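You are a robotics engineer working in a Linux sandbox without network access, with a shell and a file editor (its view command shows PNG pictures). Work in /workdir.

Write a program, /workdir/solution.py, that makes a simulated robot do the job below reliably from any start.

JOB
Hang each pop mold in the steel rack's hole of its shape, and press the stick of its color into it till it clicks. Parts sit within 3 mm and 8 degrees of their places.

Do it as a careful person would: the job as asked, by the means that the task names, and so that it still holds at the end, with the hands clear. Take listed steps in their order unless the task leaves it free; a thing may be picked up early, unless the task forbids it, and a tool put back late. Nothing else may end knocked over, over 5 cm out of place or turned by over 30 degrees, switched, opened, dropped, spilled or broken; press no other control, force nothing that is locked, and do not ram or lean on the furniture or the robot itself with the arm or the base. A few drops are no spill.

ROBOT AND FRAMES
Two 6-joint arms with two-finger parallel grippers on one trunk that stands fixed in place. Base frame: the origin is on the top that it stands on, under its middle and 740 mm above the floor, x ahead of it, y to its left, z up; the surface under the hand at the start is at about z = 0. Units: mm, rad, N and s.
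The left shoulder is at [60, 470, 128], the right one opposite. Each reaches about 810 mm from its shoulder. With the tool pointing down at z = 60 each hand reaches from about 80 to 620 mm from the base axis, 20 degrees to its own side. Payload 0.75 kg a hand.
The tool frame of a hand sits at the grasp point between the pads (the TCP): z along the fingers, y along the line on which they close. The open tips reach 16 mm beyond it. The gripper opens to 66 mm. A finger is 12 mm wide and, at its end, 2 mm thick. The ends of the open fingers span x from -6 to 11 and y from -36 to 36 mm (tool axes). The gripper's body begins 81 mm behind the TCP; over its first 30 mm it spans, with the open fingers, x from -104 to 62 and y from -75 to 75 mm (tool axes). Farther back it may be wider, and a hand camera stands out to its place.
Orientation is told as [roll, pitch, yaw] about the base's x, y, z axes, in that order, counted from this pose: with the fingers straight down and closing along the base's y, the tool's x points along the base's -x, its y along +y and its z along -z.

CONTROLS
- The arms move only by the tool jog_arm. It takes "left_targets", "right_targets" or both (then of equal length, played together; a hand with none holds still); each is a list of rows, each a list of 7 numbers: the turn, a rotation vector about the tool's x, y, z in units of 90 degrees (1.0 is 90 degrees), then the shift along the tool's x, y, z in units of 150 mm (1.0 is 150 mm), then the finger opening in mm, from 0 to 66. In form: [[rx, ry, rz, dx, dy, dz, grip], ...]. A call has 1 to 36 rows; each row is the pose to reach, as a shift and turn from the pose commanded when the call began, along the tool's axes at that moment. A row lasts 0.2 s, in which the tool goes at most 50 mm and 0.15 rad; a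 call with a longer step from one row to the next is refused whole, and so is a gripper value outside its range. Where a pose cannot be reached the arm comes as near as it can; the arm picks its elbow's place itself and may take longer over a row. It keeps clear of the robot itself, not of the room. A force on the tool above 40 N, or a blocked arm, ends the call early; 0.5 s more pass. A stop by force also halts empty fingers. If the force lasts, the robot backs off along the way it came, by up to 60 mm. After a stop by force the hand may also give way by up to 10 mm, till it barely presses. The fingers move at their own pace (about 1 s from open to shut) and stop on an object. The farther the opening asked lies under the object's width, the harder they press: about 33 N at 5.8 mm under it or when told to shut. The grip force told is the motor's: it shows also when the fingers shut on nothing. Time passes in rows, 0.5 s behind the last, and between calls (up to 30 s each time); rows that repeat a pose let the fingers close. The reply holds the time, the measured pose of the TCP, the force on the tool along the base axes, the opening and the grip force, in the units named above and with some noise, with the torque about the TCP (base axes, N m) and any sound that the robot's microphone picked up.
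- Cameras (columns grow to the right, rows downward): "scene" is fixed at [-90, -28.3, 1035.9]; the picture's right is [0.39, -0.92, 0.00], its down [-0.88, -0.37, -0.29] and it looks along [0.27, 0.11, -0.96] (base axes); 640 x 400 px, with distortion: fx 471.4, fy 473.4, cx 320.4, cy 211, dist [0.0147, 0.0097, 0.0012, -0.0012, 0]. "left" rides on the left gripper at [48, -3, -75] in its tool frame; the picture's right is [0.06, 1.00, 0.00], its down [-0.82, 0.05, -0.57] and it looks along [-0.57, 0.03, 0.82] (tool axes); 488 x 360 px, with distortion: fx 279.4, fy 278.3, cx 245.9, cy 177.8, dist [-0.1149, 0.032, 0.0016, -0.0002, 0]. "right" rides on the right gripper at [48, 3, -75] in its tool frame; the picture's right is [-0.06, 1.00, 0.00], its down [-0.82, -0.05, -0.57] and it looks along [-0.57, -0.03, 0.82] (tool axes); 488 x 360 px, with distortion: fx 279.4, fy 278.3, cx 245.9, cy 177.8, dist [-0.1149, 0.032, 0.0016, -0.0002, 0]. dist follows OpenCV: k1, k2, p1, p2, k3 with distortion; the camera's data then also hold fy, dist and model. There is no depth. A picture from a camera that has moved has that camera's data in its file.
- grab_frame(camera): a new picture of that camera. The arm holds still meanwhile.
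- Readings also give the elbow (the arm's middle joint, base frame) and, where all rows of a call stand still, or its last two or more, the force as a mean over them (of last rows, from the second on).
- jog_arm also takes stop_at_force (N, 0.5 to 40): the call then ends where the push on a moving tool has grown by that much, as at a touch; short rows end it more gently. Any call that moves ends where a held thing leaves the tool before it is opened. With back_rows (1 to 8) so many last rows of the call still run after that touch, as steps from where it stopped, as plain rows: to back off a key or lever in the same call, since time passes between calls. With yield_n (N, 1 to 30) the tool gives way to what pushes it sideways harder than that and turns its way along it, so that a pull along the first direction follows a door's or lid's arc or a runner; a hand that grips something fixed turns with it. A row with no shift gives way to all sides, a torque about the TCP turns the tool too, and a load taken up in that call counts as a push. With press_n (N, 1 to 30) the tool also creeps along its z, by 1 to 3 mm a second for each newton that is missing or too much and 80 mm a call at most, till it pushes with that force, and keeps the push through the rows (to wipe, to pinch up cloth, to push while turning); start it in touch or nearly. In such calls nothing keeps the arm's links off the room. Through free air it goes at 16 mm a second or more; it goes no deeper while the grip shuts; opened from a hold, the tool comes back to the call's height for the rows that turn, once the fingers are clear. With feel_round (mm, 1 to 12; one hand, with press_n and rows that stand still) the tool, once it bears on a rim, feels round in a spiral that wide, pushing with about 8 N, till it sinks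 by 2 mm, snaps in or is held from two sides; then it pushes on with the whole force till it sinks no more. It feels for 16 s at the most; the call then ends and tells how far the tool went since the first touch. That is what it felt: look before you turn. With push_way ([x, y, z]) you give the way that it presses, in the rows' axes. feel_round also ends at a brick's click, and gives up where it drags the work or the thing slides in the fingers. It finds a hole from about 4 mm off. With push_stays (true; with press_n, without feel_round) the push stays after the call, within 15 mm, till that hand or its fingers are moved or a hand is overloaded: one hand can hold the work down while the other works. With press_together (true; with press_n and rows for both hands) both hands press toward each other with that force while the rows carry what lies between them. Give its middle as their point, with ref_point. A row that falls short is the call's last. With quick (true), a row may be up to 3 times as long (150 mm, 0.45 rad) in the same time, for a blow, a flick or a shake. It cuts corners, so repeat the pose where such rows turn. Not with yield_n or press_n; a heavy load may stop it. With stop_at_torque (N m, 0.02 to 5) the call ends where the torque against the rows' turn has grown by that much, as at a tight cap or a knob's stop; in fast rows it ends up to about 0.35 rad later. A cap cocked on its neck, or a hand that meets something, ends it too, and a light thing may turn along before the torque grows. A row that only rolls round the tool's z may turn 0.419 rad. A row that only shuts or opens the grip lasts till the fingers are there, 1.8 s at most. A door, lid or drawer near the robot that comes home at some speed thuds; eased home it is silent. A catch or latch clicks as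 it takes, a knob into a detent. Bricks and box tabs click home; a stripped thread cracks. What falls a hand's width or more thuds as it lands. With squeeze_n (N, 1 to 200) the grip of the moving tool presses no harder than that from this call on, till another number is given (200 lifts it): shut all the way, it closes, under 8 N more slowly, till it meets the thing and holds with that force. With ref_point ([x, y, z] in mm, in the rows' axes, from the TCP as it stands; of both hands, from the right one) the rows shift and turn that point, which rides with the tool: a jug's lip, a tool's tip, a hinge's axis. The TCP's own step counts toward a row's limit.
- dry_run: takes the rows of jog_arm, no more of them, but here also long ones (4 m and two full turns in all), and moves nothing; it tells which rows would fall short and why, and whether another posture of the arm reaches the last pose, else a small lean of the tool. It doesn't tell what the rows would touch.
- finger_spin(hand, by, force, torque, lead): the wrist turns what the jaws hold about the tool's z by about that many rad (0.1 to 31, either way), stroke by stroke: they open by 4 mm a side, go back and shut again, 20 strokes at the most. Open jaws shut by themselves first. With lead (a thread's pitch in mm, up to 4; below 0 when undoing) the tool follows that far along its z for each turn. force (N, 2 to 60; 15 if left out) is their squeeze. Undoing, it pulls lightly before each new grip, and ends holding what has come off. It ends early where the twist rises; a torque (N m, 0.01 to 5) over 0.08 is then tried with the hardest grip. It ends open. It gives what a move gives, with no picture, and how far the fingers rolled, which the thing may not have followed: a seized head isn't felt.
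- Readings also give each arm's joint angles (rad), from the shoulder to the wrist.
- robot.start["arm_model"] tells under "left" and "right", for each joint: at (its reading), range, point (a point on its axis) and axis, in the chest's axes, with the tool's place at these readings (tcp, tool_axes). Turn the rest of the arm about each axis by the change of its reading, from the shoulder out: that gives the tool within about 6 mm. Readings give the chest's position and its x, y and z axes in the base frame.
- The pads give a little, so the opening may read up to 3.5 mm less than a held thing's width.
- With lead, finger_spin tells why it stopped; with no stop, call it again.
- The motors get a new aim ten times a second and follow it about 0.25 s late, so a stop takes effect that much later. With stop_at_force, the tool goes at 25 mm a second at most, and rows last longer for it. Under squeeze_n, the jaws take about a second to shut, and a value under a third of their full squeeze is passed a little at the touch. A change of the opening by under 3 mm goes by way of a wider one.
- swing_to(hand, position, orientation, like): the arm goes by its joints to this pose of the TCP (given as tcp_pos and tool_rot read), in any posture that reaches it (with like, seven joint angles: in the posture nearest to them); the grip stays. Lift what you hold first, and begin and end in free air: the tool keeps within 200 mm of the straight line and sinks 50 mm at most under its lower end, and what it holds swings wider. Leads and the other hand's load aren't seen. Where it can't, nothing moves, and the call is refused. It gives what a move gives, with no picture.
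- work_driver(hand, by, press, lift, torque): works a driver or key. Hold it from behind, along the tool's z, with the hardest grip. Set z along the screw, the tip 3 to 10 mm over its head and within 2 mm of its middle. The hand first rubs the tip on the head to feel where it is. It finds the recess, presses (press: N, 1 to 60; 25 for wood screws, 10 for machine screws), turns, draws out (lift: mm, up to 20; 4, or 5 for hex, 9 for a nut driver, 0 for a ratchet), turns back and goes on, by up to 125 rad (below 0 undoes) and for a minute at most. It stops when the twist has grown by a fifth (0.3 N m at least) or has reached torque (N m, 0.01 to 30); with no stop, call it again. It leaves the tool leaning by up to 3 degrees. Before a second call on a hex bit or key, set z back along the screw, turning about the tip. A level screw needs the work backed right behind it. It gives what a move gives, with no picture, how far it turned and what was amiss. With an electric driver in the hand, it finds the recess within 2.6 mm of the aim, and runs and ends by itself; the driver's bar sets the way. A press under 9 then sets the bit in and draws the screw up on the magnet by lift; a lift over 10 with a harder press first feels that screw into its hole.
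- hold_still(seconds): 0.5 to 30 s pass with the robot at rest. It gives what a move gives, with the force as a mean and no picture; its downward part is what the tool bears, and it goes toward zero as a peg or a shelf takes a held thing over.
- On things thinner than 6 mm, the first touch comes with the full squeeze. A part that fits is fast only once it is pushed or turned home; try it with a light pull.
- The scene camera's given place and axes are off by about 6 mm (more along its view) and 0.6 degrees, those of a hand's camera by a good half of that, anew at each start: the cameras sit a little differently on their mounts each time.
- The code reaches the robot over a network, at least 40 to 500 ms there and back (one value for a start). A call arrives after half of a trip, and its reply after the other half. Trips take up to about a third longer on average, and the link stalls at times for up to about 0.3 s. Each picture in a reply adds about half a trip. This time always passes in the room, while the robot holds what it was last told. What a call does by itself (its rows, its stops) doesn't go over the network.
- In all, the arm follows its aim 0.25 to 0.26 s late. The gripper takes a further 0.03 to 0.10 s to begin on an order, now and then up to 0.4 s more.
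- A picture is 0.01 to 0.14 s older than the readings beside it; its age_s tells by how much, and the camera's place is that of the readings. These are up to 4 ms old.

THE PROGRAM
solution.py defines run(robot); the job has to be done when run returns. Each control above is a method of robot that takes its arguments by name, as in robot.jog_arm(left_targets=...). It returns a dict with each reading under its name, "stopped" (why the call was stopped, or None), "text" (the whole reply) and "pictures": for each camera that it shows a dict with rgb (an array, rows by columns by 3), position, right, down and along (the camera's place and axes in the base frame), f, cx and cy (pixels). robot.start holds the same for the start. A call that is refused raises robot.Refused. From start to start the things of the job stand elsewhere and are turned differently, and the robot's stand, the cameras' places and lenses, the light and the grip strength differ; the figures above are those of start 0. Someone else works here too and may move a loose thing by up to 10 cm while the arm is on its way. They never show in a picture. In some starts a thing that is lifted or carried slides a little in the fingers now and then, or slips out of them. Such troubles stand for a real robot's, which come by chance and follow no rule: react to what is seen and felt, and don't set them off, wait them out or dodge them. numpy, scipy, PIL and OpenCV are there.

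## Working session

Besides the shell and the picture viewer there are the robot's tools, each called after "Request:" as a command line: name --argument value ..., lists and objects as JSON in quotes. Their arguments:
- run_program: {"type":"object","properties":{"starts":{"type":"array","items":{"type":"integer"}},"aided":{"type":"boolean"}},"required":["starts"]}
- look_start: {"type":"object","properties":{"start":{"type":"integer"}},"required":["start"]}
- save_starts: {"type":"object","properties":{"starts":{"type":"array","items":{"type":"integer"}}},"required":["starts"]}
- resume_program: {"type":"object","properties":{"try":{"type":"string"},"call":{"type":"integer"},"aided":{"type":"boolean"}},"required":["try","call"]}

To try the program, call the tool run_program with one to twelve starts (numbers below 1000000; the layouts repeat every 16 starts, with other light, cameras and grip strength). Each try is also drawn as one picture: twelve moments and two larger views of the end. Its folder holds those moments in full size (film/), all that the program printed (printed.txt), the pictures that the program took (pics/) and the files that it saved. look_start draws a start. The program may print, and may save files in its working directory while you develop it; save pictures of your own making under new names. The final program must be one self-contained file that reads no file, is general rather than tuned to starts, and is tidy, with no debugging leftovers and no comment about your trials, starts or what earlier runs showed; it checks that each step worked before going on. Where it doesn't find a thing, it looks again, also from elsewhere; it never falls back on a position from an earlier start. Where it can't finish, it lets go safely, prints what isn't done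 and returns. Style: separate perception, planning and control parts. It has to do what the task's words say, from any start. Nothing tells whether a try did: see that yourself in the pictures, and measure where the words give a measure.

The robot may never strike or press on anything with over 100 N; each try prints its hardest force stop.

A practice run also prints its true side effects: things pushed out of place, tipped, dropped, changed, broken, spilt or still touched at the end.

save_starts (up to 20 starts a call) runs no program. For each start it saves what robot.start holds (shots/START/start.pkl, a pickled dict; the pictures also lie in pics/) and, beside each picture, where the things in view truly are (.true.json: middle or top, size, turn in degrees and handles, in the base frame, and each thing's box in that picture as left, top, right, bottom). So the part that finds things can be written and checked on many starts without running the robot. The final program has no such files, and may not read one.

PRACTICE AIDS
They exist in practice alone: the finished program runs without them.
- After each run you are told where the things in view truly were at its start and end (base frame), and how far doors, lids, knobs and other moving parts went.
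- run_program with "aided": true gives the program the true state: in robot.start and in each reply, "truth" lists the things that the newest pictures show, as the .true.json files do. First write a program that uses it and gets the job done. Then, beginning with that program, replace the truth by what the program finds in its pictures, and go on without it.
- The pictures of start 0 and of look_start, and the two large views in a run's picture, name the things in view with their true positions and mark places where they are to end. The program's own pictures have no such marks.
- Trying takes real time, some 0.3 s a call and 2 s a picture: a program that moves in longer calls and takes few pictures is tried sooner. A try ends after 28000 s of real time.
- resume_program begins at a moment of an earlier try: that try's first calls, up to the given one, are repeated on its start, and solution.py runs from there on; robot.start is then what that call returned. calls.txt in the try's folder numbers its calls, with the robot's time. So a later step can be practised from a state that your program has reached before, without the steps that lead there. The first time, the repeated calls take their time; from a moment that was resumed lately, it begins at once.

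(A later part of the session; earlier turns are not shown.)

Request:
run_program --starts '[17,18,19,20,22,24,25,26,27,29,30,31]' --aided true

```text
start 17: the program ran to its end; ended at 1277 s after 653 calls; force stops 0; side effects: none; picture: runs/011_start17/film.png
truly, at the start (base frame, mm): steel mold rack middle [236.0, 15.0, 36.0], turned 85.0 degrees; red pop mold middle [242.0, 256.0, 41.0], turned 69.0 degrees; yellow pop mold middle [261.0, 345.0, 41.0], turned 15.0 degrees; green pop mold middle [379.0, 66.0, 41.0], turned 56.0 degrees; purple pop mold middle [36.0, 290.0, 41.0], turned 43.0 degrees; orange pop mold middle [382.0, 281.0, 41.0], turned 109.0 degrees; red pop stick middle [150.0, -159.0, 27.0], turned 44.0 degrees; yellow pop stick middle [425.0, 2.0, 27.0], turned 169.0 degrees; green pop stick middle [515.0, -302.0, 27.0], turned 9.0 degrees; purple pop stick middle [414.0, -248.0, 27.0], turned 18.0 degrees; orange pop stick middle [137.0, -258.0, 57.0], turned 62.0 degrees; ice pop leaflet middle [606.0, 131.0, 133.0], turned -82.0 degrees; drying block middle [201.0, -298.0, 26.0], turned -90.0 degrees
truly, at the end (base frame, mm): steel mold rack middle [236.0, 15.0, 36.0], turned 85.0 degrees; red pop mold middle [231.0, -49.0, 49.0], turned 51.0 degrees; yellow pop mold middle [247.0, 141.0, 49.0], turned -5.0 degrees; green pop mold middle [243.0, 78.0, 49.0], turned 85.0 degrees; purple pop mold middle [224.0, -112.0, 49.0], turned -155.0 degrees; orange pop mold middle [237.0, 15.0, 49.0], turned 84.0 degrees; red pop stick middle [231.0, -49.0, 88.0], turned 86.0 degrees; yellow pop stick middle [247.0, 141.0, 88.0], turned 85.0 degrees; green pop stick middle [243.0, 78.0, 88.0], turned -91.0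 degrees; purple pop stick middle [224.0, -112.0, 88.0], turned -94.0 degrees; orange pop stick middle [237.0, 15.0, 88.0], turned 85.0 degrees; drying block middle [201.0, -298.0, 26.0], turned -90.0 degrees

start 18: the program ran to its end; ended at 1515 s after 664 calls; force stops 0; side effects: none; picture: runs/011_start18/film.png
truly, at the start (base frame, mm): steel mold rack middle [244.0, 42.0, 36.0], turned -93.0 degrees; red pop mold middle [354.0, 30.0, 41.0], turned -60.0 degrees; yellow pop mold middle [141.0, 269.0, 41.0], turned -103.0 degrees; green pop mold middle [114.0, 104.0, 41.0], turned 115.0 degrees; purple pop mold middle [282.0, 359.0, 41.0], turned -72.0 degrees; orange pop mold middle [397.0, 191.0, 41.0], turned -180.0 degrees; red pop stick middle [117.0, -218.0, 27.0], turned -67.0 degrees; yellow pop stick middle [262.0, -455.0, 27.0], turned -115.0 degrees; green pop stick middle [411.0, -313.0, 27.0], turned -16.0 degrees; purple pop stick middle [150.0, -169.0, 27.0], turned 81.0 degrees; orange pop stick middle [388.0, -22.0, 27.0], turned 32.0 degrees; drying block middle [250.0, -266.0, 26.0], turned -92.0 degrees; ice pop leaflet middle [629.0, -51.0, 133.0], turned -91.0 degrees
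truly, at the end (base frame, mm): steel mold rack middle [244.0, 42.0, 36.0], turned -93.0 degrees; red pop mold middle [247.0, 106.0, 49.0], turned 152.0 degrees; yellow pop mold middle [237.0, -85.0, 49.0], turned 87.0 degrees; green pop mold middle [241.0, -22.0, 49.0], turned -93.0 degrees; red pop stick middle [247.0, 106.0, 88.0], turned -94.0 degrees; yellow pop stick middle [237.0, -85.0, 88.0], turned -93.0 degrees; green pop stick middle [241.0, -22.0, 88.0], turned -95.0 degrees; purple pop stick middle [249.0, 170.0, 88.0], turned -88.0 degrees; orange pop stick middle [244.0, 42.0, 88.0], turned -96.0 degrees; drying block middle [250.0, -266.0, 26.0], turned -92.0 degrees

start 19: the program ran to its end; ended at 1552 s after 716 calls; force stops 0; side effects: none; picture: runs/011_start19/film.png
truly, at the start (base frame, mm): steel mold rack middle [261.0, 98.0, 36.0], turned -85.0 degrees; red pop mold middle [142.0, 159.0, 41.0], turned 88.0 degrees; yellow pop mold middle [368.0, 556.0, 41.0], turned 77.0 degrees; green pop mold middle [245.0, 515.0, 41.0], turned 52.0 degrees; purple pop mold middle [412.0, 218.0, 41.0], turned -35.0 degrees; orange pop mold middle [273.0, 361.0, 41.0], turned -12.0 degrees; red pop stick middle [420.0, -436.0, 27.0], turned -159.0 degrees; yellow pop stick middle [383.0, -123.0, 27.0], turned 5.0 degrees; green pop stick middle [24.0, -256.0, 27.0], turned 77.0 degrees; purple pop stick middle [92.0, 13.0, 27.0], turned 20.0 degrees; orange pop stick middle [339.0, -27.0, 27.0], turned -62.0 degrees; drying block middle [245.0, -205.0, 26.0], turned -90.0 degrees; ice pop leaflet middle [612.0, 191.0, 133.0], turned -101.0 degrees
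truly, at the end (base frame, mm): steel mold rack middle [261.0, 98.0, 36.0], turned -85.0 degrees; red pop mold middle [256.0, 161.0, 49.0], turned 99.0 degrees; yellow pop mold middle [273.0, -30.0, 49.0], turned 5.0 degrees; green pop mold middle [266.0, 33.0, 49.0], turned -84.0 degrees; purple pop mold middle [249.0, 226.0, 49.0], turned -85.0 degrees; orange pop mold middle [262.0, 97.0, 49.0], turned -25.0 degrees; red pop stick middle [256.0, 161.0, 88.0], turned -85.0 degrees; yellow pop stick middle [273.0, -30.0, 88.0], turned -86.0 degrees; green pop stick middle [266.0, 33.0, 88.0], turned 99.0 degrees; purple pop stick middle [249.0, 226.0, 88.0], turned 100.0 degrees; orange pop stick middle [262.0, 97.0, 88.0], turned 95.0 degrees; drying block middle [245.0, -205.0, 26.0], turned -90.0 degrees

start 20: the program ran to its end; ended at 1073 s after 592 calls; force stops 0; side effects: none; picture: runs/011_start20/film.png
truly, at the start (base frame, mm): steel mold rack middle [169.0, 115.0, 36.0], turned -103.0 degrees; red pop mold middle [318.0, 422.0, 41.0], turned 109.0 degrees; yellow pop mold middle [141.0, 580.0, 41.0], turned -154.0 degrees; green pop mold middle [420.0, 142.0, 41.0], turned 128.0 degrees; purple pop mold middle [310.0, 188.0, 41.0], turned -11.0 degrees; orange pop mold middle [165.0, 366.0, 41.0], turned 107.0 degrees; red pop stick middle [496.0, -302.0, 27.0], turned 28.0 degrees; yellow pop stick middle [446.0, -125.0, 27.0], turned 27.0 degrees; green pop stick middle [103.0, -237.0, 27.0], turned 148.0 degrees; purple pop stick middle [365.0, -344.0, 27.0], turned -73.0 degrees; orange pop stick middle [296.0, -252.0, 57.0], turned 113.0 degrees; ice pop leaflet middle [611.0, 193.0, 133.0], turned -102.0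 degrees; drying block middle [260.0, -189.0, 26.0], turned -84.0 degrees
truly, at the end (base frame, mm): steel mold rack middle [169.0, 115.0, 36.0], turned -103.0 degrees; red pop mold middle [183.0, 177.0, 49.0], turned 44.0 degrees; yellow pop mold middle [141.0, -11.0, 49.0], turned 167.0 degrees; green pop mold middle [154.0, 52.0, 49.0], turned 77.0 degrees; purple pop mold middle [198.0, 239.0, 49.0], turned 18.0 degrees; orange pop mold middle [169.0, 116.0, 49.0], turned 77.0 degrees; red pop stick middle [183.0, 177.0, 88.0], turned -98.0 degrees; yellow pop stick middle [141.0, -11.0, 88.0], turned -101.0 degrees; green pop stick middle [154.0, 52.0, 88.0], turned 75.0 degrees; purple pop stick middle [198.0, 239.0, 88.0], turned 80.0 degrees; orange pop stick middle [169.0, 116.0, 88.0], turned 81.0 degrees; drying block middle [260.0, -189.0, 26.0], turned -84.0 degrees

start 22: the program ran to its end; ended at 1202 s after 671 calls; force stops 0; side effects: none; picture: runs/011_start22/film.png
truly, at the start (base frame, mm): steel mold rack middle [302.0, -88.0, 36.0], turned -99.0 degrees; red pop mold middle [121.0, 174.0, 41.0], turned -88.0 degrees; yellow pop mold middle [270.0, 172.0, 41.0], turned -115.0 degrees; green pop mold middle [356.0, 161.0, 41.0], turned 131.0 degrees; purple pop mold middle [160.0, -97.0, 41.0], turned 68.0 degrees; orange pop mold middle [227.0, 326.0, 41.0], turned -70.0 degrees; red pop stick middle [485.0, -473.0, 27.0], turned -106.0 degrees; yellow pop stick middle [284.0, -648.0, 27.0], turned -13.0 degrees; green pop stick middle [108.0, -95.0, 27.0], turned -28.0 degrees; purple pop stick middle [105.0, -245.0, 27.0], turned -13.0 degrees; orange pop stick middle [294.0, -443.0, 57.0], turned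 -86.0 degrees; drying block middle [262.0, -446.0, 26.0], turned -86.0 degrees; pop bag carton middle [670.0, 390.0, 85.0], turned -97.0 degrees; ice pop leaflet middle [581.0, -127.0, 133.0], turned -83.0 degrees
truly, at the end (base frame, mm): steel mold rack middle [302.0, -88.0, 36.0], turned -99.0 degrees; red pop mold middle [312.0, -25.0, 49.0], turned -70.0 degrees; yellow pop mold middle [283.0, -214.0, 49.0], turned 171.0 degrees; green pop mold middle [292.0, -152.0, 49.0], turned 81.0 degrees; purple pop mold middle [321.0, 38.0, 49.0], turned 141.0 degrees; orange pop mold middle [302.0, -88.0, 49.0], turned 76.0 degrees; red pop stick middle [312.0, -25.0, 88.0], turned -98.0 degrees; yellow pop stick middle [283.0, -214.0, 88.0], turned 82.0 degrees; green pop stick middle [292.0, -152.0, 88.0], turned 82.0 degrees; purple pop stick middle [321.0, 38.0, 88.0], turned -98.0 degrees; orange pop stick middle [302.0, -88.0, 88.0], turned -106.0 degrees; drying block middle [262.0, -446.0, 26.0], turned -86.0 degrees

start 24: the program ran to its end; ended at 1329 s after 687 calls; force stops 0; side effects: none; picture: runs/011_start24/film.png
truly, at the start (base frame, mm): steel mold rack middle [235.0, 100.0, 36.0], turned -90.0 degrees; red pop mold middle [371.0, 143.0, 41.0], turned -69.0 degrees; yellow pop mold middle [392.0, 317.0, 41.0], turned -94.0 degrees; green pop mold middle [209.0, 348.0, 41.0], turned 125.0 degrees; purple pop mold middle [198.0, 436.0, 41.0], turned -8.0 degrees; orange pop mold middle [226.0, 545.0, 41.0], turned 142.0 degrees; red pop stick middle [102.0, 81.0, 24.0], turned 68.0 degrees; yellow pop stick middle [210.0, -331.0, 27.0], turned -117.0 degrees; green pop stick middle [149.0, 221.0, 27.0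], turned -12.0 degrees; purple pop stick middle [97.0, -318.0, 24.0], turned -3.0 degrees; orange pop stick middle [339.0, -203.0, 27.0], turned -32.0 degrees; drying block middle [245.0, -205.0, 26.0], turned -90.0 degrees
truly, at the end (base frame, mm): steel mold rack middle [235.0, 100.0, 36.0], turned -90.0 degrees; red pop mold middle [236.0, 163.0, 49.0], turned -88.0 degrees; yellow pop mold middle [235.0, -27.0, 49.0], turned 1.0 degrees; green pop mold middle [235.0, 35.0, 49.0], turned 91.0 degrees; purple pop mold middle [235.0, 227.0, 49.0], turned -90.0 degrees; orange pop mold middle [235.0, 99.0, 49.0], turned 30.0 degrees; red pop stick middle [236.0, 163.0, 88.0], turned -92.0 degrees; yellow pop stick middle [235.0, -27.0, 88.0], turned 90.0 degrees; green pop stick middle [235.0, 35.0, 88.0], turned -93.0 degrees; purple pop stick middle [235.0, 227.0, 88.0], turned 83.0 degrees; orange pop stick middle [235.0, 99.0, 88.0], turned -86.0 degrees; drying block middle [245.0, -205.0, 26.0], turned -90.0 degrees

start 25: the program ran to its end; ended at 1241 s after 782 calls; force stops 0; side effects: none; picture: runs/011_start25/film.png
truly, at the start (base frame, mm): steel mold rack middle [239.0, -45.0, 36.0], turned 11.0 degrees; red pop mold middle [25.0, 290.0, 41.0], turned 102.0 degrees; yellow pop mold middle [31.0, 213.0, 41.0], turned -101.0 degrees; green pop mold middle [443.0, 240.0, 41.0], turned 154.0 degrees; purple pop mold middle [288.0, 302.0, 41.0], turned -54.0 degrees; orange pop mold middle [394.0, 108.0, 41.0], turned -60.0 degrees; red pop stick middle [151.0, -213.0, 56.0], turned 41.0 degrees; yellow pop stick middle [392.0, -317.0, 27.0], turned -6.0 degrees; green pop stick middle [203.0, -404.0, 23.0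], turned -34.0 degrees; purple pop stick middle [114.0, -254.0, 27.0], turned -92.0 degrees; orange pop stick middle [487.0, -177.0, 27.0], turned 92.0 degrees; drying block middle [219.0, -241.0, 26.0], turned -90.0 degrees; ice pop leaflet middle [641.0, -85.0, 133.0], turned -86.0 degrees
truly, at the end (base frame, mm): steel mold rack middle [239.0, -44.0, 36.0], turned 10.0 degrees; yellow pop mold middle [365.0, -20.0, 49.0], turned 100.0 degrees; green pop mold middle [301.0, -32.0, 49.0], turned -170.0 degrees; orange pop mold middle [240.0, -44.0, 49.0], turned -50.0 degrees; red pop stick middle [176.0, -55.0, 88.0], turned 11.0 degrees; yellow pop stick middle [365.0, -20.0, 88.0], turned 13.0 degrees; green pop stick middle [203.0, -404.0, 23.0], turned -34.0 degrees; purple pop stick middle [112.0, -67.0, 88.0], turned 10.0 degrees; orange pop stick middle [240.0, -44.0, 88.0], turned -169.0 degrees; drying block middle [219.0, -241.0, 26.0], turned -90.0 degrees
Not done: the green stick was not seen in its place (there is no way to take the green stick).

start 26: the program ran to its end; ended at 1240 s after 660 calls; force stops 0; side effects: none; picture: runs/011_start26/film.png
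truly, at the start (base frame, mm): steel mold rack middle [337.0, -18.0, 36.0], turned -93.0 degrees; red pop mold middle [211.0, -97.0, 41.0], turned -33.0 degrees; yellow pop mold middle [308.0, 208.0, 41.0], turned 63.0 degrees; green pop mold middle [223.0, 57.0, 41.0], turned -141.0 degrees; purple pop mold middle [272.0, 313.0, 41.0], turned -4.0 degrees; orange pop mold middle [448.0, 214.0, 41.0], turned 134.0 degrees; red pop stick middle [112.0, -201.0, 27.0], turned -19.0 degrees; yellow pop stick middle [403.0, -330.0, 23.0], turned -41.0 degrees; green pop stick middle [277.0, -239.0, 57.0], turned -90.0 degrees; purple pop stick middle [388.0, -442.0, 27.0], turned -58.0 degrees; orange pop stick middle [27.0, -233.0, 27.0], turned -48.0 degrees; drying block middle [245.0, -305.0, 26.0], turned -90.0 degrees; ice pop leaflet middle [538.0, -77.0, 133.0], turned -95.0 degrees
truly, at the end (base frame, mm): steel mold rack middle [337.0, -18.0, 36.0], turned -93.0 degrees; red pop mold middle [341.0, 45.0, 49.0], turned -14.0 degrees; yellow pop mold middle [330.0, -146.0, 49.0], turned 87.0 degrees; green pop mold middle [333.0, -82.0, 49.0], turned -94.0 degrees; purple pop mold middle [345.0, 109.0, 49.0], turned 27.0 degrees; orange pop mold middle [337.0, -18.0, 49.0], turned 87.0 degrees; red pop stick middle [341.0, 45.0, 88.0], turned 86.0 degrees; yellow pop stick middle [330.0, -146.0, 88.0], turned -94.0 degrees; green pop stick middle [333.0, -82.0, 88.0], turned -97.0 degrees; purple pop stick middle [345.0, 109.0, 88.0], turned -93.0 degrees; orange pop stick middle [337.0, -18.0, 88.0], turned -92.0 degrees; drying block middle [245.0, -305.0, 26.0], turned -90.0 degrees

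start 27: the program ran to its end; ended at 1277 s after 688 calls; force stops 0; side effects: none; picture: runs/011_start27/film.png
truly, at the start (base frame, mm): steel mold rack middle [240.0, -87.0, 36.0], turned -86.0 degrees; red pop mold middle [98.0, 238.0, 41.0], turned 64.0 degrees; yellow pop mold middle [119.0, 28.0, 41.0], turned 91.0 degrees; green pop mold middle [293.0, 144.0, 41.0], turned -53.0 degrees; purple pop mold middle [186.0, 280.0, 41.0], turned 81.0 degrees; orange pop mold middle [531.0, 141.0, 41.0], turned -157.0 degrees; red pop stick middle [151.0, -262.0, 27.0], turned -160.0 degrees; yellow pop stick middle [330.0, -157.0, 27.0], turned -36.0 degrees; green pop stick middle [440.0, -419.0, 27.0], turned 9.0 degrees; purple pop stick middle [150.0, -63.0, 27.0], turned -59.0 degrees; orange pop stick middle [376.0, -244.0, 27.0], turned -9.0 degrees; pop bag carton middle [670.0, 390.0, 85.0], turned -97.0 degrees; drying block middle [245.0, -405.0, 26.0], turned -90.0 degrees; ice pop leaflet middle [563.0, -212.0, 133.0], turned -92.0 degrees
truly, at the end (base frame, mm): steel mold rack middle [240.0, -87.0, 36.0], turned -86.0 degrees; red pop mold middle [236.0, -24.0, 49.0], turned -157.0 degrees; yellow pop mold middle [248.0, -214.0, 49.0], turned 94.0 degrees; green pop mold middle [244.0, -150.0, 49.0], turned 94.0 degrees; purple pop mold middle [232.0, 40.0, 49.0], turned 34.0 degrees; orange pop mold middle [240.0, -86.0, 49.0], turned 154.0 degrees; red pop stick middle [236.0, -24.0, 88.0], turned 92.0 degrees; yellow pop stick middle [248.0, -214.0, 88.0], turned 93.0 degrees; green pop stick middle [244.0, -150.0, 88.0], turned -88.0 degrees; purple pop stick middle [232.0, 40.0, 88.0], turned 98.0 degrees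; orange pop stick middle [240.0, -86.0, 88.0], turned -87.0 degrees; drying block middle [245.0, -405.0, 26.0], turned -90.0 degrees; ice pop leaflet middle [563.0, -212.0, 133.0], turned -92.0 degrees

start 29: the program ran to its end; ended at 1352 s after 756 calls; force stops 0; side effects: none; picture: runs/011_start29/film.png
truly, at the start (base frame, mm): steel mold rack middle [235.0, 100.0, 36.0], turned -90.0 degrees; red pop mold middle [415.0, 365.0, 41.0], turned 69.0 degrees; yellow pop mold middle [135.0, 294.0, 41.0], turned -173.0 degrees; green pop mold middle [37.0, 96.0, 41.0], turned -176.0 degrees; purple pop mold middle [421.0, 253.0, 41.0], turned -22.0 degrees; orange pop mold middle [192.0, 405.0, 41.0], turned 127.0 degrees; red pop stick middle [159.0, -139.0, 27.0], turned -157.0 degrees; yellow pop stick middle [240.0, -361.0, 27.0], turned 170.0 degrees; green pop stick middle [52.0, -96.0, 27.0], turned 31.0 degrees; purple pop stick middle [327.0, -81.0, 27.0], turned 81.0 degrees; orange pop stick middle [324.0, 0.0, 27.0], turned 133.0 degrees; drying block middle [245.0, -205.0, 26.0], turned -90.0 degrees; ice pop leaflet middle [594.0, 162.0, 133.0], turned -98.0 degrees
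truly, at the end (base frame, mm): steel mold rack middle [235.0, 100.0, 36.0], turned -90.0 degrees; red pop mold middle [235.0, 164.0, 49.0], turned 27.0 degrees; yellow pop mold middle [235.0, -27.0, 49.0], turned -91.0 degrees; green pop mold middle [234.0, 35.0, 49.0], turned 91.0 degrees; orange pop mold middle [235.0, 99.0, 49.0], turned 89.0 degrees; red pop stick middle [235.0, 164.0, 88.0], turned 90.0 degrees; yellow pop stick middle [235.0, -27.0, 88.0], turned 90.0 degrees; green pop stick middle [234.0, 35.0, 88.0], turned 94.0 degrees; purple pop stick middle [236.0, 227.0, 88.0], turned 98.0 degrees; orange pop stick middle [235.0, 99.0, 88.0], turned -91.0 degrees; drying block middle [245.0, -205.0, 26.0], turned -90.0 degrees

start 30: the program ran to its end; ended at 175 s after 50 calls; force stops 0; side effects: none; picture: runs/011_start30/film.png
truly, at the start (base frame, mm): steel mold rack middle [197.0, -63.0, 36.0], turned 79.0 degrees; red pop mold middle [107.0, 236.0, 41.0], turned 143.0 degrees; yellow pop mold middle [387.0, -109.0, 41.0], turned 43.0 degrees; green pop mold middle [275.0, 252.0, 41.0], turned 122.0 degrees; purple pop mold middle [429.0, 202.0, 41.0], turned -4.0 degrees; orange pop mold middle [168.0, 341.0, 41.0], turned -20.0 degrees; red pop stick middle [96.0, -199.0, 27.0], turned 152.0 degrees; yellow pop stick middle [490.0, -564.0, 27.0], turned -98.0 degrees; green pop stick middle [357.0, -409.0, 27.0], turned 171.0 degrees; purple pop stick middle [310.0, -521.0, 27.0], turned -64.0 degrees; orange pop stick middle [413.0, -321.0, 27.0], turned -82.0 degrees; drying block middle [245.0, -405.0, 26.0], turned -90.0 degrees; ice pop leaflet middle [633.0, 18.0, 133.0], turned -85.0 degrees
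truly, at the end (base frame, mm): steel mold rack middle [197.0, -63.0, 36.0], turned 79.0 degrees; red pop mold middle [107.0, 236.0, 41.0], turned 143.0 degrees; yellow pop mold middle [387.0, -109.0, 41.0], turned 43.0 degrees; green pop mold middle [275.0, 252.0, 41.0], turned 122.0 degrees; purple pop mold middle [429.0, 202.0, 41.0], turned -4.0 degrees; orange pop mold middle [168.0, 341.0, 41.0], turned -20.0 degrees; red pop stick middle [96.0, -199.0, 27.0], turned 152.0 degrees; yellow pop stick middle [490.0, -564.0, 27.0], turned -98.0 degrees; green pop stick middle [357.0, -409.0, 27.0], turned 171.0 degrees; purple pop stick middle [310.0, -521.0, 27.0], turned -64.0 degrees; orange pop stick middle [413.0, -321.0, 27.0], turned -82.0 degrees; drying block middle [245.0, -405.0, 26.0], turned -90.0 degrees
Stopped early: the left arm was stopped: stopped in row 8 (left hand): the arm was blocked (upper arm on something outside); the commanded pose is now the measured one.
Not done: the purple mold was not seen in its place.
Not done: the red mold was not seen in its place.
Not done: the orange mold was not seen in its place.
Not done: the green mold was not seen in its place.
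Not done: the yellow mold was not seen in its place.
Not done: the purple stick was not seen in its place.
Not done: the red stick was not seen in its place.
Not done: the orange stick was not seen in its place.
Not done: the green stick was not seen in its place.
Not done: the yellow stick was not seen in its place.

start 31: the program ran to its end; ended at 1520 s after 786 calls; force stops 0; side effects: none; picture: runs/011_start31/film.png
truly, at the start (base frame, mm): steel mold rack middle [227.0, -17.0, 36.0], turned -90.0 degrees; red pop mold middle [59.0, 255.0, 41.0], turned 83.0 degrees; yellow pop mold middle [261.0, 217.0, 41.0], turned 102.0 degrees; green pop mold middle [346.0, 325.0, 41.0], turned 56.0 degrees; purple pop mold middle [354.0, 160.0, 41.0], turned 151.0 degrees; orange pop mold middle [239.0, 511.0, 41.0], turned -119.0 degrees; red pop stick middle [430.0, -190.0, 27.0], turned 154.0 degrees; green pop stick middle [410.0, -34.0, 27.0], turned 82.0 degrees; purple pop stick middle [153.0, -143.0, 27.0], turned -154.0 degrees; orange pop stick middle [456.0, -85.0, 27.0], turned 80.0 degrees; drying block middle [245.0, -305.0, 26.0], turned -90.0 degrees; ice pop leaflet middle [599.0, -86.0, 133.0], turned -103.0 degrees
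truly, at the end (base frame, mm): steel mold rack middle [226.0, -21.0, 36.0], turned -90.0 degrees; red pop mold middle [226.0, 42.0, 49.0], turned 96.0 degrees; yellow pop mold middle [226.0, -150.0, 49.0], turned 180.0 degrees; green pop mold middle [226.0, -84.0, 49.0], turned 91.0 degrees; orange pop mold middle [226.0, -21.0, 49.0], turned 150.0 degrees; red pop stick middle [226.0, 42.0, 88.0], turned -86.0 degrees; yellow pop stick middle [226.0, -150.0, 88.0], turned 94.0 degrees; green pop stick middle [226.0, -84.0, 88.0], turned 91.0 degrees; purple pop stick middle [226.0, 106.0, 88.0], turned 90.0 degrees; orange pop stick middle [226.0, -21.0, 88.0], turned 89.0 degrees; drying block middle [245.0, -305.0, 26.0], turned -90.0 degrees
```

```bash
cd /workdir; ls; ls runs | tail -30; wc -l src/*.py; ls dev
```

```text
dev
lsttruth.py
pics
runs
shots
solution.py
src
src_v1
start0
view
002_start12
003_start0
004_start1
004_start11
004_start2
005_start1
006_start3
007_start12
007_start7
007_start9
008_start7
009_start7
010_start0
010_start12
010_start5
010_start7
011_start17
011_start18
011_start19
011_start20
011_start22
011_start24
011_start25
011_start26
011_start27
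011_start29
011_start30
011_start31
   172 src/a_geometry.py
   185 src/b_shapes.py
   377 src/c_perception.py
    94 src/d_calibration.py
   157 src/e_parts.py
   225 src/f_world.py
   389 src/g_planning.py
   147 src/h_control.py
   592 src/i_job.py
  2338 total
base.py
build.py
cal_004_start1.pkl
cal_007_start12.pkl
cal_007_start7.pkl
cal_007_start9.pkl
crop.py
dbg.py
e1.py
e2.py
e3.py
e4.py
e5.py
ed.py
fing.py
fit0.py
fit1.py
fr1.py
g1.py
g2.py
g3.py
g4.py
g5.py
guard.py
k1.py
k2.py
k3.py
k4.py
k5.py
kin1.py
lg.py
moves.pkl
names.py
off.py
p1.py
p2.py
p3.py
p4.py
p5.py
p6.py
p7.py
p8.py
p9.py
q1.py
q2.py
rackfits.pkl
rackfits2.pkl
s1.py
s2.py
s3.py
s4.py
s5.py
sight_010_start0.pkl
sight_010_start12.pkl
sight_010_start5.pkl
sight_010_start7.pkl
slim.py
sol.py
t_cal.py
vis0.py
vw.py
```

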